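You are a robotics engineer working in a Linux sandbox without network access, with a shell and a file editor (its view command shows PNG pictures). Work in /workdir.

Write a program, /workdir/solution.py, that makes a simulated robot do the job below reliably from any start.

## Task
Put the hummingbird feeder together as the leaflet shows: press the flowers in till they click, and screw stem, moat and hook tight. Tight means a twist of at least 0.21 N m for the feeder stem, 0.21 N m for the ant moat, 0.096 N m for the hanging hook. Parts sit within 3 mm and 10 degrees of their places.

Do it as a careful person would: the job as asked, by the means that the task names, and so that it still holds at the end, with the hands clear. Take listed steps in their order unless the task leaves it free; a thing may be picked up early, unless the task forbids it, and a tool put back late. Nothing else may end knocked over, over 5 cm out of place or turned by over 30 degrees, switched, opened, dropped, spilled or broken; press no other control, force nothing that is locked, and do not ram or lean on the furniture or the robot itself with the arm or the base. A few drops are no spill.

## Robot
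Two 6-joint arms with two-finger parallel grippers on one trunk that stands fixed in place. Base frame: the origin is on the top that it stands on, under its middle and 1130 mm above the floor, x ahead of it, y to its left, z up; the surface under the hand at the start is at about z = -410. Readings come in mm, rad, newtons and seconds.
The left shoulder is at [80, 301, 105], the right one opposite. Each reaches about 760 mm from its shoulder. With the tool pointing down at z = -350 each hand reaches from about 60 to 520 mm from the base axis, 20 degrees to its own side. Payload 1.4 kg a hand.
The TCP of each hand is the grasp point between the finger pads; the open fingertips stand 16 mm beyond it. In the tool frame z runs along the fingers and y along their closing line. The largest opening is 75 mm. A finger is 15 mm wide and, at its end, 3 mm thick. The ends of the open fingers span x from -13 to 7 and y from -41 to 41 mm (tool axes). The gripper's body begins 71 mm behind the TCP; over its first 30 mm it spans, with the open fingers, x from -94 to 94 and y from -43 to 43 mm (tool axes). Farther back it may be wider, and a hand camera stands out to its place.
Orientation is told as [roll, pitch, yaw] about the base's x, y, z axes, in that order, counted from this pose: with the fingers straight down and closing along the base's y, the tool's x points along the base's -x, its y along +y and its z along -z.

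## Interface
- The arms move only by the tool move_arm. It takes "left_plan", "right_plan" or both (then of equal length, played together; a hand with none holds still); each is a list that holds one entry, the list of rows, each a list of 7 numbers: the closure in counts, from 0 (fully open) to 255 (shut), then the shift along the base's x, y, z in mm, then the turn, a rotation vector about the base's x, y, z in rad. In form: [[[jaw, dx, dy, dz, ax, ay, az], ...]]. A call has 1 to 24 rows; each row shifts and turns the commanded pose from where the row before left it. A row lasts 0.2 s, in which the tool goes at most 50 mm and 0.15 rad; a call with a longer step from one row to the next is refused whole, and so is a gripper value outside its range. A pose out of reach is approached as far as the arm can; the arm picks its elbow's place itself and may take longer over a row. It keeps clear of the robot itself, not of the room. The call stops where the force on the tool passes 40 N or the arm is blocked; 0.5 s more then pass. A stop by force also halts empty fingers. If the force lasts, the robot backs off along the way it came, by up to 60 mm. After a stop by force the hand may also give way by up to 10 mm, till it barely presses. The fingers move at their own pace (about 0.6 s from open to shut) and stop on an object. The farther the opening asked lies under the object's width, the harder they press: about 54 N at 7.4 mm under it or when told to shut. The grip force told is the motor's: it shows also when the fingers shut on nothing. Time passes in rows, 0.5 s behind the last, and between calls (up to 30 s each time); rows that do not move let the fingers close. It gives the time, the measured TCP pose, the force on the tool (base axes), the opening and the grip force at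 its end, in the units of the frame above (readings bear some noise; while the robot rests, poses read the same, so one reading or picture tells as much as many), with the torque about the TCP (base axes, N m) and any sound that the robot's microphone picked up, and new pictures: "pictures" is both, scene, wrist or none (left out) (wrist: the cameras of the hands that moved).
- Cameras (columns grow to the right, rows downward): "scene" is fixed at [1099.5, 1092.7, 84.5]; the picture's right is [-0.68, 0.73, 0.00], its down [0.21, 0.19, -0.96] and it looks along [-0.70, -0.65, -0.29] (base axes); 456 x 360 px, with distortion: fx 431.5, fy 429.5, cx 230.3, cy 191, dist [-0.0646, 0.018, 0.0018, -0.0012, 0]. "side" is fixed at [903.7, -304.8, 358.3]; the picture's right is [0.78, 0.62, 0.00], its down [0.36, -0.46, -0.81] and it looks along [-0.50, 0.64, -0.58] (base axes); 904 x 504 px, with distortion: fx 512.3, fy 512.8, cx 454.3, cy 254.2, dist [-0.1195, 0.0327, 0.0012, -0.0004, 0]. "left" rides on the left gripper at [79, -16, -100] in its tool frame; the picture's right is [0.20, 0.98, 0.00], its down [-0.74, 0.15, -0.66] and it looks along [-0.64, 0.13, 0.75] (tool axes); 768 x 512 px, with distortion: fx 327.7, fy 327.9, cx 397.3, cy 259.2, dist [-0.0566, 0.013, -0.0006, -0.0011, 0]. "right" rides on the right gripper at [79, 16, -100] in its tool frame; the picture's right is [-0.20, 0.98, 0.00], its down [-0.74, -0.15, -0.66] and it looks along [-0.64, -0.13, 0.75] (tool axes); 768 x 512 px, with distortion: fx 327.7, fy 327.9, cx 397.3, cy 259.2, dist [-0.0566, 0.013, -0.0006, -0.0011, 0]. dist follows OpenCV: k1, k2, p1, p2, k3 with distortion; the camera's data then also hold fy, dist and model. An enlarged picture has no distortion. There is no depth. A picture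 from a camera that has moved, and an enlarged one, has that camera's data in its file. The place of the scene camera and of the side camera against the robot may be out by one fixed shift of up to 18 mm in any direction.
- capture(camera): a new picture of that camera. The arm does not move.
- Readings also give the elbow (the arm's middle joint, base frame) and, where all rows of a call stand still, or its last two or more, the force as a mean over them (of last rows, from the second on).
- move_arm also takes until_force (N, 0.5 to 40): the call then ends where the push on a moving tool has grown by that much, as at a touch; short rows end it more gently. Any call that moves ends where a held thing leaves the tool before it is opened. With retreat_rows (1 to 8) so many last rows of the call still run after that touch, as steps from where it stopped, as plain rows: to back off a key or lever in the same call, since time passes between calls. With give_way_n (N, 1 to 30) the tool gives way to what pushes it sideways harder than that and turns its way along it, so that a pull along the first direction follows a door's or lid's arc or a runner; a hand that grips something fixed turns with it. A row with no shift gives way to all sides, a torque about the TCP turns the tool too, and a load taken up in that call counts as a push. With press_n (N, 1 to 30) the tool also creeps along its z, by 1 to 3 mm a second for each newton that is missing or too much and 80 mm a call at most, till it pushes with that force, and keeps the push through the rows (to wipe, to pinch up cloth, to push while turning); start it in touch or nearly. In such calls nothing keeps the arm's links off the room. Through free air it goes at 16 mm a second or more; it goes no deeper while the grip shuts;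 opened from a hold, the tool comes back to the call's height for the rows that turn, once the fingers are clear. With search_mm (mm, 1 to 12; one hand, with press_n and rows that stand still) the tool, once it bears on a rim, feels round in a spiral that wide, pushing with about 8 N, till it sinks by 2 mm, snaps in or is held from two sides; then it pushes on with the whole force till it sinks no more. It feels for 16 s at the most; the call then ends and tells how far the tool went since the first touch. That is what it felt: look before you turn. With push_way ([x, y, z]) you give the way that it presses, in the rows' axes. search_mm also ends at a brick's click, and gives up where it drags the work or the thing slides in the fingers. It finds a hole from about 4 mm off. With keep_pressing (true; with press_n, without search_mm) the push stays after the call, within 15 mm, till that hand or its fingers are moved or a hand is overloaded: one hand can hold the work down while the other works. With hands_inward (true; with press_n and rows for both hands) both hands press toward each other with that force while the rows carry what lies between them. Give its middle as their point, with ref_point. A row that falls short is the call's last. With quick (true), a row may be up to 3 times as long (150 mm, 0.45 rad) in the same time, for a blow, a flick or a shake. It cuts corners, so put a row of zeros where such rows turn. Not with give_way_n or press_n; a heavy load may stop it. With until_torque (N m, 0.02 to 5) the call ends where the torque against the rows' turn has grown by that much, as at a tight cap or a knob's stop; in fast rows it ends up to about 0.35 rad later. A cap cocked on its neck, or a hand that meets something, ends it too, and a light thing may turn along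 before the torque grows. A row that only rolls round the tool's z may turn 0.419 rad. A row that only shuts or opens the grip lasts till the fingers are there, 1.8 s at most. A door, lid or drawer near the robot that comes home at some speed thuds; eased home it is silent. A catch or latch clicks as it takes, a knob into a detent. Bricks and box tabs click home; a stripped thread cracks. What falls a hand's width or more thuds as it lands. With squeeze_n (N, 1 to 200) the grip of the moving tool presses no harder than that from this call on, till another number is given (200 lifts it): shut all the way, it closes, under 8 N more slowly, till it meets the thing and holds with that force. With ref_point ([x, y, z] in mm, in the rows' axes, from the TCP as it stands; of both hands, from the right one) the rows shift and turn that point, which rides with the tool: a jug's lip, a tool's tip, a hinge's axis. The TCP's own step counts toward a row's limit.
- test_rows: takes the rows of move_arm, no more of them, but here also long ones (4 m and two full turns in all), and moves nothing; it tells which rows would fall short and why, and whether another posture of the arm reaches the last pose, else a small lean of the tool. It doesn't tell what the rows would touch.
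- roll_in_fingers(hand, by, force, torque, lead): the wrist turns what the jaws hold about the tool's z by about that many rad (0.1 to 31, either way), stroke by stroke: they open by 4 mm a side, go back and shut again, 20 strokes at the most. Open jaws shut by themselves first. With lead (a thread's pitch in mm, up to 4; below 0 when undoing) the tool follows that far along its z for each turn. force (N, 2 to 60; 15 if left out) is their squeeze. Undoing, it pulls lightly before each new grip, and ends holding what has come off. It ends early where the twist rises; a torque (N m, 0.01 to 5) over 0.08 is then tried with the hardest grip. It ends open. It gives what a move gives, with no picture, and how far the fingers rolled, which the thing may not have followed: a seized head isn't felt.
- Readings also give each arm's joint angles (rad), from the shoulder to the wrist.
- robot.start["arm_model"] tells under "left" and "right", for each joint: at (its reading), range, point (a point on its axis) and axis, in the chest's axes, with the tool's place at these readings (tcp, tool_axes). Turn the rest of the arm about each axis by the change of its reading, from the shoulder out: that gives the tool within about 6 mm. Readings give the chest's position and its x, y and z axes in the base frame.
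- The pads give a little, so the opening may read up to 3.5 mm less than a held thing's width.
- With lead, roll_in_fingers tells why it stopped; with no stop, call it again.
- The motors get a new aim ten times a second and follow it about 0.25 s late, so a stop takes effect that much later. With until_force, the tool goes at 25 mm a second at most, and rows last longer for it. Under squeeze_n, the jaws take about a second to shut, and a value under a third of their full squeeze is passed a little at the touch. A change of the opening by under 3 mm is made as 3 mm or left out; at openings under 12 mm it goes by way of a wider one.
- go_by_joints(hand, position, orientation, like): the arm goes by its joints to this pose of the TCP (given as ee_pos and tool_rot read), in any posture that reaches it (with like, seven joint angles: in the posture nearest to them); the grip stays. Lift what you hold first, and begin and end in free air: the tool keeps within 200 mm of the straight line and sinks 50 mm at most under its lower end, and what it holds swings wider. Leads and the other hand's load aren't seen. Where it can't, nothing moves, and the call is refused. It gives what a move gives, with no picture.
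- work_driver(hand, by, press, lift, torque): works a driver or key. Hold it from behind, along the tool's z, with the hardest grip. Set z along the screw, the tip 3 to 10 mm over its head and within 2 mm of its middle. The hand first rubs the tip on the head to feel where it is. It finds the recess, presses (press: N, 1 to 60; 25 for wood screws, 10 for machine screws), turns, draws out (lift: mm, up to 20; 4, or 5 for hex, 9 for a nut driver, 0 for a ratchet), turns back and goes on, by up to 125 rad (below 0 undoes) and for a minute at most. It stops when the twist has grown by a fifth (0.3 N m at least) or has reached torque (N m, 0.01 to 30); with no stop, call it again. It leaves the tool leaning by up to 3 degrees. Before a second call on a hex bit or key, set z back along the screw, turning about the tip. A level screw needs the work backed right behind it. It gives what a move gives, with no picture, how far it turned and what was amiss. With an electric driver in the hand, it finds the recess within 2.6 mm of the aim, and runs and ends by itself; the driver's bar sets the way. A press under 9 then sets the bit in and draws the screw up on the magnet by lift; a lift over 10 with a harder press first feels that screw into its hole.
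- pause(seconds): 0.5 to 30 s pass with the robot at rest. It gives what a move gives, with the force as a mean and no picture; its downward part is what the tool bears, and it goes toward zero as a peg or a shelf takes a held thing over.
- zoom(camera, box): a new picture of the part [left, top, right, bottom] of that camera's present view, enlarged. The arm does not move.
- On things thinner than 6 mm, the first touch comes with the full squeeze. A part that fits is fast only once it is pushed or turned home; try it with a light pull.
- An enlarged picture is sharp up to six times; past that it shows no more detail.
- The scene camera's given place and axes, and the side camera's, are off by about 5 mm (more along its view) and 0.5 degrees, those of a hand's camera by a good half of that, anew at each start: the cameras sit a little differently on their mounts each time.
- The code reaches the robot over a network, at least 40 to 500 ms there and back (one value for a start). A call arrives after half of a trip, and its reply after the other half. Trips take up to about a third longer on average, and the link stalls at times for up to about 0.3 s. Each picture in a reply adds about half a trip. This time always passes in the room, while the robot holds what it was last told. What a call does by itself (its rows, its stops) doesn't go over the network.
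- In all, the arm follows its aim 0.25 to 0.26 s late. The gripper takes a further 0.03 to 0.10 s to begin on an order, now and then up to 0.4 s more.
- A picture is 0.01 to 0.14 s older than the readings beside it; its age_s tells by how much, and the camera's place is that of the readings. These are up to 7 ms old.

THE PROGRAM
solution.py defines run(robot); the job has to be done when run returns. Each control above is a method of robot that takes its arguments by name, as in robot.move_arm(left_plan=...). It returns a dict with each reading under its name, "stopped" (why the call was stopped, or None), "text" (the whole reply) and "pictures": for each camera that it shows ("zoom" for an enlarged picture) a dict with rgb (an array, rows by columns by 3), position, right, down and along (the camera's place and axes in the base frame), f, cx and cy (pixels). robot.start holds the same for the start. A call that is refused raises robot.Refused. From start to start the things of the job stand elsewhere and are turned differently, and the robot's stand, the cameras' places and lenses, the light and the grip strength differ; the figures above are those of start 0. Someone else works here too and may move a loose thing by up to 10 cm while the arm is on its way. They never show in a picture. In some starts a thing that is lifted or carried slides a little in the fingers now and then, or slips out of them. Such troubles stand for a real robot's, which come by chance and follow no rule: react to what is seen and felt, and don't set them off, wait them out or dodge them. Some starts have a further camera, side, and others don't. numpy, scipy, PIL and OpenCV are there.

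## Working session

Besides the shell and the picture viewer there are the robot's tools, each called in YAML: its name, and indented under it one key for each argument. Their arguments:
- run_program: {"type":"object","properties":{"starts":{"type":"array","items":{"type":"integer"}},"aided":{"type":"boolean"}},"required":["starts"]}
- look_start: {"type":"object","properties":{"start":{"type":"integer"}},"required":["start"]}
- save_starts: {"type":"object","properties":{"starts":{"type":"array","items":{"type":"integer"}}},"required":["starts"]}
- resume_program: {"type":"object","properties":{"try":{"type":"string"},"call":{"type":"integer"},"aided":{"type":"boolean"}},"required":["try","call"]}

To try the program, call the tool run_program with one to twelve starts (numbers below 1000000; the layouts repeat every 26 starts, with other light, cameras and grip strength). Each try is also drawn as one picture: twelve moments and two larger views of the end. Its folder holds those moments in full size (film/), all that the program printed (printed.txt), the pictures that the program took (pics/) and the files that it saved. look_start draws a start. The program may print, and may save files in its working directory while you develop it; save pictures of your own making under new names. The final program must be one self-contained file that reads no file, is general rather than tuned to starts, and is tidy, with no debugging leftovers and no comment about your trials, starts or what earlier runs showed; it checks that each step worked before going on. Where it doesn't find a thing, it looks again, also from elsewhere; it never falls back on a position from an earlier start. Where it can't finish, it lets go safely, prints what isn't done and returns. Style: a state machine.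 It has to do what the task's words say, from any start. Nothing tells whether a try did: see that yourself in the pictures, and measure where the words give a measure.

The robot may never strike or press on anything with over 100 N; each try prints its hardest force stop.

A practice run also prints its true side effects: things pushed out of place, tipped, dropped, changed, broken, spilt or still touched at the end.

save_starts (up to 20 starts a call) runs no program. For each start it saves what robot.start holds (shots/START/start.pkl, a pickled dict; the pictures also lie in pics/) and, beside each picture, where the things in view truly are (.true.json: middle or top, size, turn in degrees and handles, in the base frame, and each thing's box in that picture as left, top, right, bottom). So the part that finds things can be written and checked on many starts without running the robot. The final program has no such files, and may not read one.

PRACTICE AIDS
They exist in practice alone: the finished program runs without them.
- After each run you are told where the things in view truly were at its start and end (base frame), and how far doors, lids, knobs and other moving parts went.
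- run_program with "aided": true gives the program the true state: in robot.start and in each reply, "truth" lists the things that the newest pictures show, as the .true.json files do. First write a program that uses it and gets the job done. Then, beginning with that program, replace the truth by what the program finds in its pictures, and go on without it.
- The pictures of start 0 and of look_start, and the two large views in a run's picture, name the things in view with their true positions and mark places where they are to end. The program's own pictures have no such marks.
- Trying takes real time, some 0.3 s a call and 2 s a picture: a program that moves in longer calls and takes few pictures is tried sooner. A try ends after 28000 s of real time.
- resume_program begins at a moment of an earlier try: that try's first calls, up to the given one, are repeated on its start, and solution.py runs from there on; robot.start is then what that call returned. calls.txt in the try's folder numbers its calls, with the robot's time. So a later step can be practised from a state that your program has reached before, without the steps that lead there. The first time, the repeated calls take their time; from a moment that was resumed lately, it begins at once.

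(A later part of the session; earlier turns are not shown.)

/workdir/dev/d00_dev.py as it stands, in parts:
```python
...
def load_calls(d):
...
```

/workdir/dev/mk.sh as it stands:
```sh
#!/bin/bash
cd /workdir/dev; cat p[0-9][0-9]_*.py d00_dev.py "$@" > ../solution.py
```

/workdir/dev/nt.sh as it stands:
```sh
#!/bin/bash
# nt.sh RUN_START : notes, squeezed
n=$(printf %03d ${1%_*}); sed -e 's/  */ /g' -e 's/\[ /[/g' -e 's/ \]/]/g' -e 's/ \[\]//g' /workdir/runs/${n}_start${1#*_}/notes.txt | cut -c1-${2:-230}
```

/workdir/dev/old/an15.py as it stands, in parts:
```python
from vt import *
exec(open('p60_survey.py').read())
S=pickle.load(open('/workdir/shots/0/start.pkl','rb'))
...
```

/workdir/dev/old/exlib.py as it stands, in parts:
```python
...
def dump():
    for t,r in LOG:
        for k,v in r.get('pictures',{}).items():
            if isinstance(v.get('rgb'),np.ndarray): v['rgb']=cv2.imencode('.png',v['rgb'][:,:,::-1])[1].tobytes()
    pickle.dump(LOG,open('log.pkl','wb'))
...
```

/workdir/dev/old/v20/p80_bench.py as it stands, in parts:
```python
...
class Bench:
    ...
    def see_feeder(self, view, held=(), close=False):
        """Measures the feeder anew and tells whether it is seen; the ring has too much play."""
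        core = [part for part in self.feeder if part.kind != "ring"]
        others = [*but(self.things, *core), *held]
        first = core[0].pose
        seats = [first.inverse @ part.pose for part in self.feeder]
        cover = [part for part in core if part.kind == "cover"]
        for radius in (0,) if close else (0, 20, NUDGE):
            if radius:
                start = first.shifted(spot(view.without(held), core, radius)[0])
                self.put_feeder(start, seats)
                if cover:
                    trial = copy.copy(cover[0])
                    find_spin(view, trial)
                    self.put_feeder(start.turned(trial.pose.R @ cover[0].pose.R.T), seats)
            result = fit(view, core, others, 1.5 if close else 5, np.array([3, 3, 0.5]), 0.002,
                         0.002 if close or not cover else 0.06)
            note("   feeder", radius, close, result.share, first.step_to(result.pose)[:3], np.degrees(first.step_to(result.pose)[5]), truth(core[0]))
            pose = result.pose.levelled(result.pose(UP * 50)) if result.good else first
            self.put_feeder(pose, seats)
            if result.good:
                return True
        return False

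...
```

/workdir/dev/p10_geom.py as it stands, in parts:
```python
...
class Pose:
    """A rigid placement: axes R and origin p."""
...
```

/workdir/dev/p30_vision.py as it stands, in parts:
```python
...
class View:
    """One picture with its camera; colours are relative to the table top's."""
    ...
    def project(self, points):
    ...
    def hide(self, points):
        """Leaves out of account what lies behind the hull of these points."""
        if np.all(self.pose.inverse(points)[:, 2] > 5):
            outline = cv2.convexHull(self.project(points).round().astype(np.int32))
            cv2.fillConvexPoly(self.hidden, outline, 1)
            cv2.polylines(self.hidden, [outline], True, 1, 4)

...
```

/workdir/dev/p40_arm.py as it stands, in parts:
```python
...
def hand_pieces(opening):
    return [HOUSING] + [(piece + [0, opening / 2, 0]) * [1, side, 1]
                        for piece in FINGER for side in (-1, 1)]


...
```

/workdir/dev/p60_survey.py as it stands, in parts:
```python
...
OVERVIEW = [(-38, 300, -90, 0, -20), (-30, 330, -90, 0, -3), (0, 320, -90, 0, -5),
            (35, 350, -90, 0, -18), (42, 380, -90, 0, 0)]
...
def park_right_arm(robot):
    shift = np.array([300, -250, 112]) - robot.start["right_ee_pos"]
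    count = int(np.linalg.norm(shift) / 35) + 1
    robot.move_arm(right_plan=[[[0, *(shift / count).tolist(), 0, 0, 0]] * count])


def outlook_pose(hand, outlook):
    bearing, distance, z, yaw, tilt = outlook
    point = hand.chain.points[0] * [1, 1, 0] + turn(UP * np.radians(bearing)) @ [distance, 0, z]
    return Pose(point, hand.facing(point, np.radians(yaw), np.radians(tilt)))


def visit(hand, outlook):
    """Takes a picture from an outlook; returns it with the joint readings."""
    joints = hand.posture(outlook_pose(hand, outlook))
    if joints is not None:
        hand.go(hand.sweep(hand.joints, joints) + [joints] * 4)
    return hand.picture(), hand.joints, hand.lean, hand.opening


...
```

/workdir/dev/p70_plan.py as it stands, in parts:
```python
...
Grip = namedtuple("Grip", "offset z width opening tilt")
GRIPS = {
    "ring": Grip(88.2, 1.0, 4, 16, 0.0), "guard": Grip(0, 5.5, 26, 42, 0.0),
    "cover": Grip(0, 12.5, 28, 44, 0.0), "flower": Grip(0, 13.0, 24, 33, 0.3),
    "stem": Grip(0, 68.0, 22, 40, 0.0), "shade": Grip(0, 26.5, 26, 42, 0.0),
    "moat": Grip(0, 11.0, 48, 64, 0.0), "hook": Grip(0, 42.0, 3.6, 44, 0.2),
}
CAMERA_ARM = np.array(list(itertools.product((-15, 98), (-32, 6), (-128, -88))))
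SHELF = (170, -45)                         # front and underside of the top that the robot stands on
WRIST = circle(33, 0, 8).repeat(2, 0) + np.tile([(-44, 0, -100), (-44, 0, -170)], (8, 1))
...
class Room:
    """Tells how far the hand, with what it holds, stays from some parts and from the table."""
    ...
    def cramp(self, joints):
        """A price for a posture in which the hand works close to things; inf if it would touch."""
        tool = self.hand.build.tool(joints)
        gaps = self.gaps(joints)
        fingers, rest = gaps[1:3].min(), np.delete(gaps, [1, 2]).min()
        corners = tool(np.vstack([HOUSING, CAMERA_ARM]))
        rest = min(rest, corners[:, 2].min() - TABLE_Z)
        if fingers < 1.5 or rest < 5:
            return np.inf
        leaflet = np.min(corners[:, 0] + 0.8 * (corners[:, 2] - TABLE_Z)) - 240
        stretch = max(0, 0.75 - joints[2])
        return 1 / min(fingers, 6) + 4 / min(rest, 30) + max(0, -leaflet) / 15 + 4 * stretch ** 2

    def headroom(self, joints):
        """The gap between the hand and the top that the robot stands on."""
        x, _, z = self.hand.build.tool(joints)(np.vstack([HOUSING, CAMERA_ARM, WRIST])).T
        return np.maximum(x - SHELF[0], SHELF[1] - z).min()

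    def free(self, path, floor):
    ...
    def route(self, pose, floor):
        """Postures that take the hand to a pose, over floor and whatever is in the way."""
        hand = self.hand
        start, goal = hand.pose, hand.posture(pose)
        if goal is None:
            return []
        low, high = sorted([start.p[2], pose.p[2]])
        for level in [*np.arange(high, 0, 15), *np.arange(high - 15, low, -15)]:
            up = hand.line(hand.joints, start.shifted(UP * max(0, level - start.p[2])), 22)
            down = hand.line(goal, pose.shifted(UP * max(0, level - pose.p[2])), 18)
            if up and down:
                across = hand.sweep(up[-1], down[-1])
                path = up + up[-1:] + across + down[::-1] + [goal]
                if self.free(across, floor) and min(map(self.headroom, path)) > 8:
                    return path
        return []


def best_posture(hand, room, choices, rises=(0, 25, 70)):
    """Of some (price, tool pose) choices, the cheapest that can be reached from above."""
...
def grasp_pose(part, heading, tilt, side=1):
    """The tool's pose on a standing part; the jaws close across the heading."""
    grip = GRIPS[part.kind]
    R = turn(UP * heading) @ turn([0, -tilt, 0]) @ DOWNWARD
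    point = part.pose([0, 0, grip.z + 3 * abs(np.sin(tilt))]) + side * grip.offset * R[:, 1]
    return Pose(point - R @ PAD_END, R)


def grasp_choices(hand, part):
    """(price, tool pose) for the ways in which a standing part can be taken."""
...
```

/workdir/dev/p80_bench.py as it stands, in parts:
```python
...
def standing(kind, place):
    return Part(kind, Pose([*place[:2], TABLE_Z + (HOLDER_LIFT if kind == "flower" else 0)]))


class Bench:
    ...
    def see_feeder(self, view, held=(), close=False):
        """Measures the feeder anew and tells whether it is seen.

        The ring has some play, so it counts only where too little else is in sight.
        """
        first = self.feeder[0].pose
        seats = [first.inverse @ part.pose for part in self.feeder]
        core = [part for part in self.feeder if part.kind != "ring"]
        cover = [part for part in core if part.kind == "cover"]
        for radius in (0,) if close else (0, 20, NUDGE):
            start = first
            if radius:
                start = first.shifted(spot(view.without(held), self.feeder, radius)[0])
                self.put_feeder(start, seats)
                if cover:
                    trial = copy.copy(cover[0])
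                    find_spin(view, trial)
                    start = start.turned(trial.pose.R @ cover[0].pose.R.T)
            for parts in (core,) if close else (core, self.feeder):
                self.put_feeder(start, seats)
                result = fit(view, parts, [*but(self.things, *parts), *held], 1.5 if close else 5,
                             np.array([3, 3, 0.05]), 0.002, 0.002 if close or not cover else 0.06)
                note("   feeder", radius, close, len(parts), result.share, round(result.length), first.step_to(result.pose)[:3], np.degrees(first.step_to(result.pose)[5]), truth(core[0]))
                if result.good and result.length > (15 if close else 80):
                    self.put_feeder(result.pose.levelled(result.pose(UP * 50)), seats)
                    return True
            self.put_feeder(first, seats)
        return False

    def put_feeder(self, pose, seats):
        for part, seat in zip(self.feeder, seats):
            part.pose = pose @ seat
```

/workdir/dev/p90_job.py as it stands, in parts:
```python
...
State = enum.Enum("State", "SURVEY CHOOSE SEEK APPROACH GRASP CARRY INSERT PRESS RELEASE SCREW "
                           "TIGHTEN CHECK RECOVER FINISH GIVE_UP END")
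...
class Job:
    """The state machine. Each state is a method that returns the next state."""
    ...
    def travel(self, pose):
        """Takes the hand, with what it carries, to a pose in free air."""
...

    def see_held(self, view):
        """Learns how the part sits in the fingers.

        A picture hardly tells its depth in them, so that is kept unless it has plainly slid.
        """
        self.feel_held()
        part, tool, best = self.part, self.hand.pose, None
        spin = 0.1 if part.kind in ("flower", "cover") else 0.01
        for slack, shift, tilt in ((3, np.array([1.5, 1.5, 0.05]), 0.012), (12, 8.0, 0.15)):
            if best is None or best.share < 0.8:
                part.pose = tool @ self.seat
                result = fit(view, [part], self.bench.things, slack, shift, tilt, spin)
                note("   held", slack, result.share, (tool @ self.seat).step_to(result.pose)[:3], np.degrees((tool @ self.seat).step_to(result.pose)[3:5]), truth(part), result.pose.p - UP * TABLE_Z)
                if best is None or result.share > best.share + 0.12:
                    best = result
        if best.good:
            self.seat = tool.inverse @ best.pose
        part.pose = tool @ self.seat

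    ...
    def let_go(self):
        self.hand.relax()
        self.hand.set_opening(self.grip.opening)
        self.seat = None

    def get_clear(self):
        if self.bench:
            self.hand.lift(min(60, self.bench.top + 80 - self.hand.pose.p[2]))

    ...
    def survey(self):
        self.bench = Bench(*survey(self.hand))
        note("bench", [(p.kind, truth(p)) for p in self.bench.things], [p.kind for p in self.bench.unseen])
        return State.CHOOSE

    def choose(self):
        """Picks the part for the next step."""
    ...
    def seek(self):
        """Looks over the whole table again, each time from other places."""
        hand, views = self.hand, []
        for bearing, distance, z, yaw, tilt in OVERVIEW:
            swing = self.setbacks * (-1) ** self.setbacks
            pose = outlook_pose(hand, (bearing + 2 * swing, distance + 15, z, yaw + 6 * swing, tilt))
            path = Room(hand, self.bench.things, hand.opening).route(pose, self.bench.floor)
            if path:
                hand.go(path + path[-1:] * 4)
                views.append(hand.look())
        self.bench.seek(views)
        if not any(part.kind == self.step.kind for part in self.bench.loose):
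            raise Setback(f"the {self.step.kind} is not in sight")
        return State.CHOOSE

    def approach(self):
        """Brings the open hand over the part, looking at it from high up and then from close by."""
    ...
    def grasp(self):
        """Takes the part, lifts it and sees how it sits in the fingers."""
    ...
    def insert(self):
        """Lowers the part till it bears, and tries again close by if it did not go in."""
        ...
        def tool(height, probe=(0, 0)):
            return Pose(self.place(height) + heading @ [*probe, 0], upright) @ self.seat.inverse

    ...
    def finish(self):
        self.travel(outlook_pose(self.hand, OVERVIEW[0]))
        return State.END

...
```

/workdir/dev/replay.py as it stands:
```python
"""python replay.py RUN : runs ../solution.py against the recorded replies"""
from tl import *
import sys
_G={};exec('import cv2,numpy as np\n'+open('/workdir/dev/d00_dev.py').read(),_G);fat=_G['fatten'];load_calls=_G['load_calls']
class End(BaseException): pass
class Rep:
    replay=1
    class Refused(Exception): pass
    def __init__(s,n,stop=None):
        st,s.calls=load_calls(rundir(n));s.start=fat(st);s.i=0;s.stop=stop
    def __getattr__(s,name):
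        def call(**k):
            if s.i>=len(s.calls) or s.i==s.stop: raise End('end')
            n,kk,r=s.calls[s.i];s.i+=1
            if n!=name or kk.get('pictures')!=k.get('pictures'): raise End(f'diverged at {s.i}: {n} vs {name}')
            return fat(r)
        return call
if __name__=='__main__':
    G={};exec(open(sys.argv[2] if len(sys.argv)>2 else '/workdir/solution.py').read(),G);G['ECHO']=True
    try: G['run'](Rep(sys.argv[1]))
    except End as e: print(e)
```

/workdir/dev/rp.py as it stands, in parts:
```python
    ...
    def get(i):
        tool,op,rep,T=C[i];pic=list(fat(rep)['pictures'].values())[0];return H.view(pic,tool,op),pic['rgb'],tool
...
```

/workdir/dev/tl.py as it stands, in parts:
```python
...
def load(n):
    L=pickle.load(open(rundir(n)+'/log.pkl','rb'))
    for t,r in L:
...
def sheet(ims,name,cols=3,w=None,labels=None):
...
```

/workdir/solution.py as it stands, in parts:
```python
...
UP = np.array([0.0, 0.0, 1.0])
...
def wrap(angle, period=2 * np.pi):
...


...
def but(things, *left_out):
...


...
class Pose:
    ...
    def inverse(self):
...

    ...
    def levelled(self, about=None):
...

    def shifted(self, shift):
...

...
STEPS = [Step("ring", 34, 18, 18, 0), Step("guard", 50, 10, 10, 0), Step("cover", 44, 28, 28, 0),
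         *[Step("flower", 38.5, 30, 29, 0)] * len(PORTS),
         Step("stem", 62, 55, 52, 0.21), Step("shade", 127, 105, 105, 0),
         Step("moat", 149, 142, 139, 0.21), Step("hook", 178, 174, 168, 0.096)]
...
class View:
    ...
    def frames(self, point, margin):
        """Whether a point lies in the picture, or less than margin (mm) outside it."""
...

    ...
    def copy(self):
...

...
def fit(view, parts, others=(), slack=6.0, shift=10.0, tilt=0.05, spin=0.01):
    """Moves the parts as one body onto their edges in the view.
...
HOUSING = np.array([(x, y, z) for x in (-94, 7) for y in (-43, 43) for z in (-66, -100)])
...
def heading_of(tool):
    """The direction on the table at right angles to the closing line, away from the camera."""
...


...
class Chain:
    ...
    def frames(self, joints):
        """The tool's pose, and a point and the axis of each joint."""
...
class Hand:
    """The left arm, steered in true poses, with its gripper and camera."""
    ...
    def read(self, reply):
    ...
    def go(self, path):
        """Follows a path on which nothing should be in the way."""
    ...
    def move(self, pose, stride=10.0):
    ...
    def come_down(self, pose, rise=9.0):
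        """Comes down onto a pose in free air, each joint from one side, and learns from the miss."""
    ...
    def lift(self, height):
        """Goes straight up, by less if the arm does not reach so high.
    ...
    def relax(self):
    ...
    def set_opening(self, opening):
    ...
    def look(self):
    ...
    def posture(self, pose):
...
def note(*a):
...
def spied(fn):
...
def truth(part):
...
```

```bash
cd /workdir/dev; python - <<'E'
def sub(f,a,b):
    s=open(f).read();assert s.count(a)==1,(f,a,s.count(a));open(f,'w').write(s.replace(a,b))
sub('p70_plan.py','''        """The gap between the hand and the top that the robot stands on."""
        x, _, z = self.hand.build.tool(joints)(np.vstack([HOUSING, CAMERA_ARM, WRIST])).T
        return np.maximum(x - SHELF[0], SHELF[1] - z).min()
''','''        """The gap between the hand or the elbow and the top that the robot stands on."""
        x, _, z = self.hand.build.tool(joints)(np.vstack([HOUSING, CAMERA_ARM, WRIST])).T
        elbow = self.hand.chain.frames(joints)[1][2]
        return min(np.maximum(x - SHELF[0], SHELF[1] - z).min(),
                   np.hypot(max(0, elbow[0] - SHELF[0]), max(0, elbow[2])) - 52)
''')
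sub('p70_plan.py','''        if fingers < 1.5 or rest < 5:''','''        if fingers < 1.5 or rest < 5 or self.headroom(joints) < 12:''')
sub('p70_plan.py','min(map(self.headroom, path)) > 8','min(map(self.headroom, path)) > 6')
sub('p80_bench.py','''            for parts in (core,) if close else (core, self.feeder):
                self.put_feeder(start, seats)
                result = fit(view, parts, [*but(self.things, *parts), *held], 1.5 if close else 5,
                             np.array([3, 3, 0.05]), 0.002, 0.002 if close or not cover else 0.06)
''','''            for parts, sink in ((core, 0.05), (self.feeder, 2.0))[:1 if close else 2]:
                self.put_feeder(start, seats)
                result = fit(view, parts, [*but(self.things, *parts), *held], 1.5 if close else 5,
                             np.array([3, 3, sink]), 0.002, 0.002 if close or not cover else 0.06)
''')
sub('p80_bench.py','''                    self.put_feeder(result.pose.levelled(result.pose(UP * 50)), seats)
''','''                    pose = result.pose.levelled(result.pose(UP * 50))
                    self.put_feeder(pose.shifted(UP * (first.p[2] - pose.p[2])), seats)
''')
sub('p60_survey.py','''def visit(hand, outlook):''','''def outlooks_round(hand, point, z):
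    """Outlooks on a place on the table from three sides."""
    distance = np.linalg.norm((point - hand.chain.points[0])[:2])
    reach = np.clip(distance - 50, 300, 400)
    return [(np.degrees(hand.bearing(point) + side * 110 / distance), reach, z, -40 * side,
             np.clip((distance - reach - 50) / 5, -20, 15)) for side in (-1, 0, 1)]


def visit(hand, outlook):''')
sub('p90_job.py','''        hand, views = self.hand, []
        for bearing, distance, z, yaw, tilt in OVERVIEW:
            swing = self.setbacks * (-1) ** self.setbacks
            pose = outlook_pose(hand, (bearing + 2 * swing, distance + 15, z, yaw + 6 * swing, tilt))
            path = Room(hand, self.bench.things, hand.opening).route(pose, self.bench.floor)
            if path:
                hand.go(path + path[-1:] * 4)
                views.append(hand.look())
        self.bench.seek(views)
''','''        self.bench.seek(self.views_from(OVERVIEW))
''')
sub('p90_job.py','''    def see_held(self, view):''','''    def views_from(self, outlooks):
        """Views from those outlooks that can be reached, which are varied after a setback."""
        hand, views = self.hand, []
        swing = self.setbacks * (-1) ** self.setbacks
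        hand.set_opening(75)
        for bearing, distance, z, yaw, tilt in outlooks:
            pose = outlook_pose(hand, (bearing + 2 * swing, distance, z, yaw + 6 * swing, tilt))
            path = Room(hand, self.bench.things, hand.opening).route(pose, self.bench.floor)
            if path:
                hand.go(path + path[-1:] * 4)
                views.append(hand.look())
        return views

    def see_held(self, view):''')
E
cat > dx.py <<'E'
def drops(robot):
    job=Job(robot);hand=job.hand;park_right_arm(robot);job.survey()
    rng=np.random.default_rng(int(robot.start['right_ee_pos'][0]*10)+int(abs(robot.start['left_ee_pos'][1])*10));log=[]
    for kind in ['flower','flower','stem','hook','flower','moat','flower','shade','guard','cover','ring']:
        job.steps=[s for s in STEPS if s.kind==kind][:1];job.seat=None
        try:
            if job.choose() is not State.APPROACH: continue
            job.approach();job.grasp()
            more=rng.choice([0,0,rng.uniform(10,70)])
            if more: hand.lift(more)
            job.let_go();hand.robot.pause(seconds=1.0)
            at=job.part.pose.p.copy();job.get_clear()
            n=len(CALLS);T={}
            views=[]
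            for o in outlooks_round(hand,at,-270):
                v=job.views_from([o])
                if v: views.append((len(CALLS),v[0].pose.p,v[0].pose.R,hand.pose.p,hand.pose.R,hand.opening))
            log.append(dict(kind=kind,at=at,more=more,views=views,known=[(p.kind,p.pose.p,p.pose.R) for p in job.bench.things],colour=hand.table_colour))
            note('DROP',kind,round(more),at,len(views),truth(job.part))
        except Setback as e:
            note('SETBACK',e);job.let_go();job.get_clear()
    pickle.dump(log,open('drops.pkl','wb'))
    which=int(robot.start['left_ee_pos'][0]*10)%3
    if which:
        dish=job.bench.feeder[0];GRIPS['dish']=Grip(0,35,16,40,0);out=hand.bearing(dish.pose.p)
        try:
            hand.set_opening(40);pose=grasp_pose(dish,out+0.4,0);job.travel(pose.shifted(UP*40));hand.come_down(pose);hand.set_opening(0)
            hand.move(grasp_pose(dish,out-0.5,0) if which==1 else pose.shifted([0,-62,0]),5);hand.relax();hand.set_opening(40);hand.lift(60)
        except Setback as e: note('SETBACK',e)
    job.finish()
run=spied(drops)
E
./mk.sh dx.py; python -m pyflakes ../solution.py; cat > /tmp/t1.py <<'E'
import sys;sys.path.insert(0,'/workdir/dev')
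from replay import *
G={};exec(open('/workdir/solution.py').read(),G);globals().update({k:v for k,v in G.items() if k not in('End',)})
r=Rep('22_12');h=Hand(r);room=Room(h,[],40)
for p in [(200,340),(260,600),(310,746),(460,720),(450,500),(550,300),(520,-30),(356,-30),(260,40),(600,100)]:
    out=[]
    for z in (-270,-187):
      for o in outlooks_round(h,np.r_[p,-410],z):
        j=h.posture(outlook_pose(h,o))
        if j is None: out.append(None);continue
        q=(h.build.tool(j)@h.build.mount).inverse(np.r_[p,-400]);out.append((round(room.headroom(j)),int(397+328*q[0]/q[2]),int(259+328*q[1]/q[2])))
    print(p,out)
for p in [(320,730),(353,686),(310,746),(460,746),(303,690),(400,780),(260,760)]:
    part=standing('shade',p);pose=best_posture(h,Room(h,[],42),grasp_choices(h,part))
    print(p,None if pose is None else (np.degrees([wrap(heading_of(pose) - h.bearing(pose.p)),np.arcsin(-pose.R[2, 0])]).round(),h.chain.frames(h.posture(pose))[1][2].round()))
E
python /tmp/t1.py
```

```text
(200, 340) [(108, 667, 126), (117, 430, -67), (71, 74, -14), (95, 597, 127), (117, 413, -11), (-4, 159, 26)]
(260, 600) [(107, 441, 246), (55, 383, 190), (55, 303, 223), (88, 433, 198), (14, 386, 148), (-19, 320, 177)]
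(310, 746) [(115, 392, 237), (58, 377, 209), (43, 352, 230), (112, 396, 182), (38, 384, 153), (-19, 361, 175)]
(460, 720) [(166, 344, 251), (127, 369, 244), (74, 389, 258), (166, 354, 197), (73, 376, 189), (44, 394, 204)]
(450, 500) [(180, 439, 248), (146, 383, 190), (97, 304, 226), (205, 431, 200), (146, 386, 148), (83, 321, 180)]
(550, 300) [(175, 407, 242), (175, 379, 205), (163, 337, 231), (175, 407, 189), (175, 384, 152), (163, 348, 178)]
(520, -30) [(127, 353, 247), (127, 371, 236), (170, 383, 251), (44, 362, 192), (92, 378, 181), (170, 388, 197)]
(356, -30) [(83, 439, 248), (97, 383, 190), (151, 304, 226), (14, 431, 200), (63, 386, 148), (159, 321, 180)]
(260, 40) [(56, 461, 245), (75, 385, 178), (90, 283, 216), (1, 448, 202), (7, 387, 143), (84, 304, 176)]
(600, 100) [(127, 347, 250), (134, 370, 242), (177, 387, 256), (105, 356, 196), (134, 377, 187), (177, 392, 202)]
(320, 730) (array([ 0., 20.]), array([204., 539.,  54.]))
(353, 686) (array([ 0., 15.]), array([228., 522.,  51.]))
(310, 746) (array([ 0., 25.]), array([197., 545.,  63.]))
(460, 746) None
(303, 690) (array([-90.,  -0.]), array([229., 520.,  46.]))
(400, 780) None
(260, 760) (array([ 0., 25.]), array([172., 559.,  72.]))
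python3.13: No module named pyflakes
```

run_program:
  starts: [104,105,106,107,108,109,110,111]
  aided: true

```text
start 104: the program ran to its end; ended at 630 s after 346 calls; force stops 0; side effects: none; picture: runs/024_start104/film.png
truly, at the start (base frame, mm): nectar dish middle [343.0, 367.0, -379.0], turned 89.0 degrees; perch ring middle [258.0, 118.0, -404.0], turned 116.0 degrees; insect guard middle [495.0, 176.0, -402.0], turned 92.0 degrees; feeder cover middle [308.0, 529.0, -398.0], turned 86.0 degrees; sun shade middle [368.0, 720.0, -393.0], turned 60.0 degrees; flower port middle [476.0, 516.0, -394.0], turned 97.0 degrees; flower port middle [471.0, 552.0, -394.0], turned 97.0 degrees; flower port middle [466.0, 587.0, -394.0], turned 97.0 degrees; flower port middle [436.0, 511.0, -394.0], turned 97.0 degrees; flower port middle [431.0, 546.0, -394.0], turned 97.0 degrees; flower port middle [427.0, 582.0, -394.0], turned 97.0 degrees; feeder stem middle [470.0, 305.0, -361.0], turned 86.0 degrees; ant moat middle [458.0, 17.0, -390.0], turned 87.0 degrees; hanging hook middle [521.0, 389.0, -381.0], turned 82.0 degrees
truly, at the end (base frame, mm): nectar dish middle [342.0, 308.0, -379.0], turned 89.0 degrees; perch ring middle [261.0, 116.0, -404.0], turned 117.0 degrees; insect guard middle [493.0, 176.0, -402.0], turned 92.0 degrees; feeder cover middle [283.0, 597.0, -398.0], turned 87.0 degrees; sun shade middle [367.0, 718.0, -393.0], turned 82.0 degrees; flower port middle [473.0, 514.0, -394.0], turned 97.0 degrees; flower port middle [470.0, 550.0, -394.0], turned 93.0 degrees; flower port middle [446.0, 560.0, -388.0], turned 143.0 degrees; flower port middle [422.0, 496.0, -386.0], turned 161.0 degrees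; flower port middle [428.0, 544.0, -394.0], turned 92.0 degrees; flower port middle [424.0, 579.0, -394.0], turned 83.0 degrees; feeder stem middle [419.0, 376.0, -398.0], turned 14.0 degrees; ant moat middle [420.0, 32.0, -386.0], turned 72.0 degrees; hanging hook middle [468.0, 395.0, -403.0], turned -69.0 degrees

start 105: the program ran to its end; ended at 558 s after 331 calls; force stops 0; side effects: none; picture: runs/024_start105/film.png
truly, at the start (base frame, mm): nectar dish middle [331.0, 313.0, -379.0], turned 88.0 degrees; perch ring middle [312.0, 88.0, -404.0], turned 92.0 degrees; insect guard middle [488.0, 125.0, -402.0], turned 91.0 degrees; feeder cover middle [284.0, 517.0, -398.0], turned 99.0 degrees; sun shade middle [460.0, 689.0, -393.0], turned 77.0 degrees; flower port middle [450.0, 458.0, -394.0], turned 99.0 degrees; flower port middle [444.0, 494.0, -394.0], turned 99.0 degrees; flower port middle [438.0, 529.0, -394.0], turned 99.0 degrees; flower port middle [410.0, 452.0, -394.0], turned 99.0 degrees; flower port middle [404.0, 487.0, -394.0], turned 99.0 degrees; flower port middle [398.0, 523.0, -394.0], turned 99.0 degrees; feeder stem middle [551.0, 284.0, -361.0], turned 57.0 degrees; ant moat middle [452.0, 2.0, -390.0], turned 75.0 degrees; hanging hook middle [516.0, 375.0, -381.0], turned 86.0 degrees
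truly, at the end (base frame, mm): nectar dish middle [332.0, 251.0, -379.0], turned 88.0 degrees; perch ring middle [308.0, 91.0, -404.0], turned 90.0 degrees; insect guard middle [485.0, 126.0, -402.0], turned 91.0 degrees; feeder cover middle [276.0, 511.0, -398.0], turned 97.0 degrees; sun shade middle [459.0, 688.0, -393.0], turned 79.0 degrees; flower port middle [446.0, 457.0, -394.0], turned 101.0 degrees; flower port middle [439.0, 492.0, -394.0], turned 101.0 degrees; flower port middle [433.0, 527.0, -394.0], turned 101.0 degrees; flower port middle [422.0, 451.0, -386.0], turned 137.0 degrees; flower port middle [400.0, 484.0, -394.0], turned 100.0 degrees; flower port middle [350.0, 388.0, -398.0], turned -83.0 degrees; feeder stem middle [554.0, 284.0, -361.0], turned 57.0 degrees; ant moat middle [463.0, -5.0, -390.0], turned 74.0 degrees; hanging hook middle [463.0, 373.0, -403.0], turned 127.0 degrees; leaflet middle [91.0, 304.0, -277.0], turned 89.0 degrees

start 106: the program ran to its end; ended at 606 s after 317 calls; force stops 0; side effects: none; picture: runs/024_start106/film.png
truly, at the start (base frame, mm): nectar dish middle [334.0, 354.0, -379.0], turned 85.0 degrees; perch ring middle [257.0, 88.0, -404.0], turned 72.0 degrees; insect guard middle [478.0, 195.0, -402.0], turned 102.0 degrees; feeder cover middle [308.0, 530.0, -398.0], turned 96.0 degrees; sun shade middle [303.0, 741.0, -393.0], turned 100.0 degrees; flower port middle [488.0, 494.0, -394.0], turned 72.0 degrees; flower port middle [499.0, 528.0, -394.0], turned 72.0 degrees; flower port middle [510.0, 562.0, -394.0], turned 72.0 degrees; flower port middle [450.0, 506.0, -394.0], turned 72.0 degrees; flower port middle [461.0, 540.0, -394.0], turned 72.0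 degrees; flower port middle [472.0, 575.0, -394.0], turned 72.0 degrees; feeder stem middle [453.0, 336.0, -361.0], turned 76.0 degrees; ant moat middle [473.0, -2.0, -390.0], turned 123.0 degrees; hanging hook middle [510.0, 330.0, -381.0], turned 83.0 degrees
truly, at the end (base frame, mm): nectar dish middle [334.0, 294.0, -379.0], turned 86.0 degrees; perch ring middle [258.0, 89.0, -404.0], turned 73.0 degrees; insect guard middle [480.0, 195.0, -402.0], turned 103.0 degrees; feeder cover middle [309.0, 531.0, -398.0], turned 96.0 degrees; sun shade middle [287.0, 828.0, -393.0], turned 98.0 degrees; flower port middle [479.0, 431.0, -399.0], turned -81.0 degrees; flower port middle [492.0, 524.0, -394.0], turned 72.0 degrees; flower port middle [504.0, 559.0, -394.0], turned 72.0 degrees; flower port middle [443.0, 503.0, -394.0], turned 72.0 degrees; flower port middle [459.0, 524.0, -385.0], turned 145.0 degrees; flower port middle [464.0, 570.0, -394.0], turned 71.0 degrees; feeder stem middle [408.0, 265.0, -398.0], turned -29.0 degrees; ant moat middle [476.0, -4.0, -390.0], turned 125.0 degrees; hanging hook middle [462.0, 319.0, -403.0], turned 117.0 degrees

start 107: the program ran to its end; ended at 617 s after 323 calls; force stops 0; side effects: feeder dish is still touched; picture: runs/024_start107/film.png
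truly, at the start (base frame, mm): nectar dish middle [312.0, 325.0, -379.0], turned 83.0 degrees; perch ring middle [289.0, 49.0, -404.0], turned 119.0 degrees; insect guard middle [494.0, 123.0, -402.0], turned 101.0 degrees; feeder cover middle [291.0, 537.0, -398.0], turned 81.0 degrees; sun shade middle [365.0, 737.0, -393.0], turned 113.0 degrees; flower port middle [477.0, 484.0, -394.0], turned 95.0 degrees; flower port middle [474.0, 520.0, -394.0], turned 95.0 degrees; flower port middle [471.0, 556.0, -394.0], turned 95.0 degrees; flower port middle [438.0, 480.0, -394.0], turned 95.0 degrees; flower port middle [434.0, 516.0, -394.0], turned 95.0 degrees; flower port middle [431.0, 552.0, -394.0], turned 95.0 degrees; feeder stem middle [430.0, 266.0, -361.0], turned 57.0 degrees; ant moat middle [512.0, 7.0, -390.0], turned 89.0 degrees; hanging hook middle [454.0, 343.0, -381.0], turned 85.0 degrees
truly, at the end (base frame, mm): nectar dish middle [316.0, 138.0, -115.0], turned 19.0 degrees; perch ring middle [287.0, 48.0, -404.0], turned 119.0 degrees; insect guard middle [495.0, 123.0, -402.0], turned 101.0 degrees; feeder cover middle [289.0, 534.0, -398.0], turned 81.0 degrees; sun shade middle [364.0, 738.0, -393.0], turned 113.0 degrees; flower port middle [475.0, 482.0, -394.0], turned 95.0 degrees; flower port middle [471.0, 517.0, -394.0], turned 95.0 degrees; flower port middle [460.0, 551.0, -389.0], turned 103.0 degrees; flower port middle [414.0, 434.0, -398.0], turned -9.0 degrees; flower port middle [438.0, 514.0, -389.0], turned 93.0 degrees; flower port middle [442.0, 563.0, -386.0], turned -150.0 degrees; feeder stem middle [430.0, 265.0, -361.0], turned 57.0 degrees; ant moat middle [392.0, 99.0, -390.0], turned 92.0 degrees; hanging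 hook middle [402.0, 363.0, -403.0], turned -99.0 degrees; leaflet middle [62.0, 406.0, -277.0], turned 86.0 degrees

start 108: the program ran to its end; ended at 601 s after 330 calls; force stops 0; side effects: none; picture: runs/024_start108/film.png
truly, at the start (base frame, mm): nectar dish middle [379.0, 326.0, -379.0], turned 100.0 degrees; perch ring middle [291.0, 52.0, -404.0], turned 74.0 degrees; insect guard middle [498.0, 129.0, -402.0], turned 98.0 degrees; feeder cover middle [276.0, 516.0, -398.0], turned 94.0 degrees; sun shade middle [311.0, 733.0, -393.0], turned 58.0 degrees; flower port middle [474.0, 456.0, -394.0], turned 52.0 degrees; flower port middle [496.0, 485.0, -394.0], turned 52.0 degrees; flower port middle [518.0, 513.0, -394.0], turned 52.0 degrees; flower port middle [442.0, 481.0, -394.0], turned 52.0 degrees; flower port middle [464.0, 509.0, -394.0], turned 52.0 degrees; flower port middle [486.0, 538.0, -394.0], turned 52.0 degrees; feeder stem middle [485.0, 263.0, -361.0], turned 95.0 degrees; ant moat middle [475.0, -16.0, -390.0], turned 78.0 degrees; hanging hook middle [520.0, 321.0, -381.0], turned 112.0 degrees
truly, at the end (base frame, mm): nectar dish middle [379.0, 326.0, -379.0], turned 100.0 degrees; perch ring middle [293.0, 45.0, -404.0], turned 73.0 degrees; insect guard middle [496.0, 130.0, -402.0], turned 98.0 degrees; feeder cover middle [280.0, 519.0, -398.0], turned 94.0 degrees; sun shade middle [310.0, 732.0, -393.0], turned 58.0 degrees; flower port middle [468.0, 456.0, -392.0], turned 55.0 degrees; flower port middle [493.0, 483.0, -394.0], turned 52.0 degrees; flower port middle [515.0, 511.0, -394.0], turned 52.0 degrees; flower port middle [439.0, 479.0, -394.0], turned 51.0 degrees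; flower port middle [464.0, 505.0, -392.0], turned 49.0 degrees; flower port middle [467.0, 527.0, -386.0], turned 172.0 degrees; feeder stem middle [486.0, 262.0, -361.0], turned 95.0 degrees; ant moat middle [479.0, -19.0, -390.0], turned 79.0 degrees; hanging hook middle [587.0, 336.0, -405.0], turned -56.0 degrees

start 109: the program ran to its end; ended at 575 s after 332 calls; force stops 0; side effects: none; picture: runs/024_start109/film.png
truly, at the start (base frame, mm): nectar dish middle [345.0, 305.0, -379.0], turned 104.0 degrees; perch ring middle [290.0, 47.0, -404.0], turned 107.0 degrees; insect guard middle [492.0, 154.0, -402.0], turned 87.0 degrees; feeder cover middle [294.0, 485.0, -398.0], turned 90.0 degrees; sun shade middle [355.0, 690.0, -393.0], turned 112.0 degrees; flower port middle [499.0, 469.0, -394.0], turned 115.0 degrees; flower port middle [483.0, 501.0, -394.0], turned 115.0 degrees; flower port middle [468.0, 534.0, -394.0], turned 115.0 degrees; flower port middle [462.0, 452.0, -394.0], turned 115.0 degrees; flower port middle [447.0, 484.0, -394.0], turned 115.0 degrees; flower port middle [432.0, 517.0, -394.0], turned 115.0 degrees; feeder stem middle [498.0, 262.0, -361.0], turned 61.0 degrees; ant moat middle [520.0, 45.0, -390.0], turned 95.0 degrees; hanging hook middle [502.0, 327.0, -381.0], turned 129.0 degrees
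truly, at the end (base frame, mm): nectar dish middle [345.0, 306.0, -379.0], turned 104.0 degrees; perch ring middle [294.0, 45.0, -404.0], turned 110.0 degrees; insect guard middle [492.0, 151.0, -402.0], turned 86.0 degrees; feeder cover middle [277.0, 486.0, -398.0], turned 87.0 degrees; sun shade middle [354.0, 689.0, -393.0], turned 110.0 degrees; flower port middle [495.0, 467.0, -394.0], turned 118.0 degrees; flower port middle [479.0, 498.0, -394.0], turned 119.0 degrees; flower port middle [453.0, 504.0, -388.0], turned 74.0 degrees; flower port middle [475.0, 374.0, -399.0], turned -162.0 degrees; flower port middle [443.0, 481.0, -394.0], turned 73.0 degrees; flower port middle [426.0, 512.0, -394.0], turned 117.0 degrees; feeder stem middle [441.0, 276.0, -385.0], turned 72.0 degrees; ant moat middle [437.0, 82.0, -392.0], turned 52.0 degrees; hanging hook middle [453.0, 318.0, -403.0], turned 94.0 degrees; leaflet middle [77.0, 415.0, -277.0], turned 99.0 degrees

start 110: the program ran to its end; ended at 658 s after 336 calls; force stops 0; side effects: none; picture: runs/024_start110/film.png
truly, at the start (base frame, mm): nectar dish middle [369.0, 357.0, -379.0], turned 74.0 degrees; perch ring middle [262.0, 116.0, -404.0], turned 85.0 degrees; insect guard middle [505.0, 161.0, -402.0], turned 84.0 degrees; feeder cover middle [286.0, 524.0, -398.0], turned 93.0 degrees; sun shade middle [452.0, 697.0, -393.0], turned 93.0 degrees; flower port middle [498.0, 496.0, -394.0], turned 108.0 degrees; flower port middle [487.0, 530.0, -394.0], turned 108.0 degrees; flower port middle [475.0, 564.0, -394.0], turned 108.0 degrees; flower port middle [460.0, 484.0, -394.0], turned 108.0 degrees; flower port middle [449.0, 518.0, -394.0], turned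 108.0 degrees; flower port middle [437.0, 552.0, -394.0], turned 108.0 degrees; feeder stem middle [531.0, 256.0, -361.0], turned 64.0 degrees; ant moat middle [422.0, 16.0, -390.0], turned 110.0 degrees; hanging hook middle [549.0, 351.0, -381.0], turned 72.0 degrees
truly, at the end (base frame, mm): nectar dish middle [372.0, 359.0, -379.0], turned 23.0 degrees; perch ring middle [264.0, 121.0, -404.0], turned 83.0 degrees; insect guard middle [505.0, 162.0, -402.0], turned 84.0 degrees; feeder cover middle [295.0, 514.0, -398.0], turned 92.0 degrees; sun shade middle [446.0, 690.0, -393.0], turned 93.0 degrees; flower port middle [493.0, 491.0, -394.0], turned 111.0 degrees; flower port middle [480.0, 525.0, -394.0], turned 111.0 degrees; flower port middle [458.0, 543.0, -388.0], turned 94.0 degrees; flower port middle [377.0, 448.0, -401.0], turned 110.0 degrees; flower port middle [443.0, 511.0, -394.0], turned 110.0 degrees; flower port middle [429.0, 544.0, -394.0], turned 109.0 degrees; feeder stem middle [465.0, 290.0, -398.0], turned 64.0 degrees; ant moat middle [421.0, 17.0, -390.0], turned 110.0 degrees; hanging hook middle [498.0, 333.0, -403.0], turned 124.0 degrees

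start 111: the program ran to its end; ended at 557 s after 329 calls; force stops 0; side effects: none; picture: runs/024_start111/film.png
truly, at the start (base frame, mm): nectar dish middle [367.0, 301.0, -379.0], turned 92.0 degrees; perch ring middle [270.0, 55.0, -404.0], turned 84.0 degrees; insect guard middle [472.0, 120.0, -402.0], turned 90.0 degrees; feeder cover middle [299.0, 517.0, -398.0], turned 105.0 degrees; sun shade middle [319.0, 744.0, -393.0], turned 87.0 degrees; flower port middle [515.0, 484.0, -394.0], turned 105.0 degrees; flower port middle [506.0, 519.0, -394.0], turned 105.0 degrees; flower port middle [497.0, 554.0, -394.0], turned 105.0 degrees; flower port middle [477.0, 474.0, -394.0], turned 105.0 degrees; flower port middle [467.0, 508.0, -394.0], turned 105.0 degrees; flower port middle [458.0, 543.0, -394.0], turned 105.0 degrees; feeder stem middle [482.0, 257.0, -361.0], turned 69.0 degrees; ant moat middle [521.0, 25.0, -390.0], turned 93.0 degrees; hanging hook middle [495.0, 336.0, -381.0], turned 87.0 degrees
truly, at the end (base frame, mm): nectar dish middle [366.0, 241.0, -379.0], turned 92.0 degrees; perch ring middle [266.0, 61.0, -404.0], turned 82.0 degrees; insect guard middle [472.0, 120.0, -402.0], turned 89.0 degrees; feeder cover middle [304.0, 519.0, -398.0], turned 105.0 degrees; sun shade middle [317.0, 742.0, -393.0], turned 86.0 degrees; flower port middle [511.0, 482.0, -394.0], turned 106.0 degrees; flower port middle [501.0, 516.0, -394.0], turned 106.0 degrees; flower port middle [498.0, 554.0, -386.0], turned 105.0 degrees; flower port middle [472.0, 470.0, -394.0], turned 110.0 degrees; flower port middle [461.0, 506.0, -394.0], turned 140.0 degrees; flower port middle [415.0, 512.0, -399.0], turned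 100.0 degrees; feeder stem middle [440.0, 178.0, -398.0], turned -47.0 degrees; ant moat middle [522.0, 26.0, -390.0], turned 93.0 degrees; hanging hook middle [495.0, 336.0, -381.0], turned 87.0 degrees; leaflet middle [86.0, 414.0, -277.0], turned 87.0 degrees
```

```bash
cd /workdir/dev; cat > dd.py <<'E'
from rp import *
def drop_cases(no):
    out=[]
    for d in sorted(glob.glob('/workdir/runs/%03d_*'%no)):
        st,calls=load_calls(d)
        for e in pickle.load(open(d+'/drops.pkl','rb')):
            if not e['views']: continue
            T=[]
            for v in e['views']: T+= [t for t in calls[v[0]-1][2].get('truth') or [] if t['name'].split()[-1]==('port' if e['kind']=='flower' else e['kind'])]
            kn=[p for k,p,R in e['known'] if k==e['kind']]
            if e['kind']=='flower':
                old=[c['true']['centre'] for c in out if c['run']==d and c['kind']=='flower' and c['true']]
                off=np.median([min([np.array(t['centre'][:2])-p[:2] for t in T],key=np.linalg.norm) for p in kn],0)
                T.sort(key=lambda t:-min([np.linalg.norm(np.array(t['centre'][:2])-off-p[:2])+(9 if t['tilt']>5 else 0) for p in kn]+[np.linalg.norm(np.array(t['centre'][:2])-o[:2]) for o in old]))
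            e.update(run=d,calls=calls,true=T[0] if T else None);out.append(e)
    return out
def case_views(e):
    V=[]
    for n,p,R,tp,tR,op in e['views']:
        pic=fat(e['calls'][n-1][2])['pictures']['left'];v=View(pic,Pose(p,R),e['colour'])
        for piece in hand_pieces(op): v.hide(Pose(tp,tR)(piece))
        v.rgb=pic['rgb'];V.append(v)
    return V
if __name__=='__main__':
    C=drop_cases(24)
    for k in ('flower','stem','hook','moat','shade','guard','cover','ring'):
        print(k,' '.join("%s:h%d t%d z%d d%d|"%(e['run'][-1],e['more'],e['true']['tilt'],e['true']['foot_top_z'][0]+410,np.linalg.norm(np.array(e['true']['centre'][:2])-e['at'][:2])) if e['true'] else 'none|' for e in C if e['kind']==k))
    ims=[];L=[]
    for e in C:
        if e['true'] and (e['true']['tilt']>5):
            v=case_views(e)[len(e['views'])//2];u=np.clip(v.project(np.array(e['true']['centre'])),[80,60],[688,452]).astype(int)
            ims.append(v.rgb[u[1]-60:u[1]+60,u[0]-80:u[0]+80]);L.append('%s %s t%d'%(e['run'][-3:],e['kind'],e['true']['tilt']))
    sheet(ims,'s1',7,260,L)
E
python dd.py; for s in 104 105 106 107 108 109 110 111; do ./nt.sh 24_$s 100 | grep -E "SETBACK|stopped|Trace" | sed "s/^/$s /"; done
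```

```text
flower 4:h0 t0 z5 d3| 4:h0 t16 z1 d2| 4:h0 t180 z13 d16| 4:h57 t56 z2 d29| 5:h0 t32 z0 d9| 5:h0 t0 z5 d28| 5:h18 t90 z-2 d132| 5:h46 t0 z5 d42| 6:h0 t0 z5 d4| 6:h23 t90 z9 d13| 6:h0 t18 z1 d4| 6:h64 t180 z0 d56| 7:h36 t180 z13 d24| 7:h0 t61 z4 d8| 7:h42 t90 z-3 d48| 7:h0 t0 z5 d73| 8:h0 t0 z5 d2| 8:h0 t35 z1 d2| 8:h0 t34 z0 d5| 8:h42 t180 z13 d20| 9:h0 t0 z5 d7| 9:h0 t0 z5 d9| 9:h0 t180 z0 d80| 9:h12 t56 z4 d25| 0:h0 t0 z5 d11| 0:h0 t0 z5 d11| 0:h21 t56 z-8 d84| 0:h0 t56 z2 d12| 1:h19 t180 z0 d50| 1:h38 t13 z2 d1| 1:h15 t0 z5 d0| 1:h0 t0 z13 d6|
stem 4:h0 t92 z-7 d87| 5:h0 t0 z0 d10| 6:h54 t65 z-5 d53| 7:h0 t0 z0 d2| 8:h0 t0 z0 d5| 9:h0 t74 z-3 d50| 0:h0 t92 z-3 d82| 1:h0 t65 z-4 d55|
hook 4:h48 t100 z-9 d54| 5:h29 t100 z-9 d52| 6:h0 t91 z-8 d43| 7:h0 t100 z-9 d52| 8:h0 t104 z-18 d62| 9:h0 t100 z-9 d40| 0:h0 t100 z-9 d46|
moat 4:h0 t90 z-5 d42| 5:h0 t0 z0 d12| 6:h0 t0 z0 d3| 7:h34 t0 z0 d154| 8:h0 t0 z0 d3| 9:h29 t149 z-14 d85| 0:h0 t0 z0 d10| 1:h0 t0 z0 d4|
shade 4:h41 t0 z0 d1| 7:h0 t0 z0 d4| 8:h0 t0 z0 d1| 9:h54 t0 z0 d7| 0:h53 t0 z0 d8| 1:h69 t0 z0 d2|
guard 4:h0 t0 z0 d4| 5:h0 t0 z0 d12| 6:h41 t0 z0 d5| 7:h0 t0 z0 d1| 8:h0 t0 z0 d7| 9:h0 t0 z0 d7| 0:h59 t0 z0 d12| 1:h0 t0 z0 d4|
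cover 4:h21 t0 z0 d13| 5:h56 t0 z0 d8| 6:h0 t0 z0 d7| 7:h0 t0 z0 d1| 8:h14 t0 z0 d5| 9:h65 t0 z0 d9| 0:h0 t0 z0 d9| 1:h0 t0 z0 d7|
ring 4:h55 t0 z0 d2| 5:h0 t0 z0 d10| 6:h0 t0 z0 d7| 8:h26 t0 z0 d5| 9:h0 t0 z0 d9| 0:h0 t0 z0 d15| 1:h0 t0 z0 d6|
105 [237] ! ['stopped in row 6 (left hand): the held thing left the tool; the commanded pose is now the 
105 [237] SETBACK the arm was stopped on its way
106 [225] SETBACK the hand cannot get at the shade
107 [308] SETBACK the hand does not come to its place
111 [135] SETBACK the hook is not where it was
```

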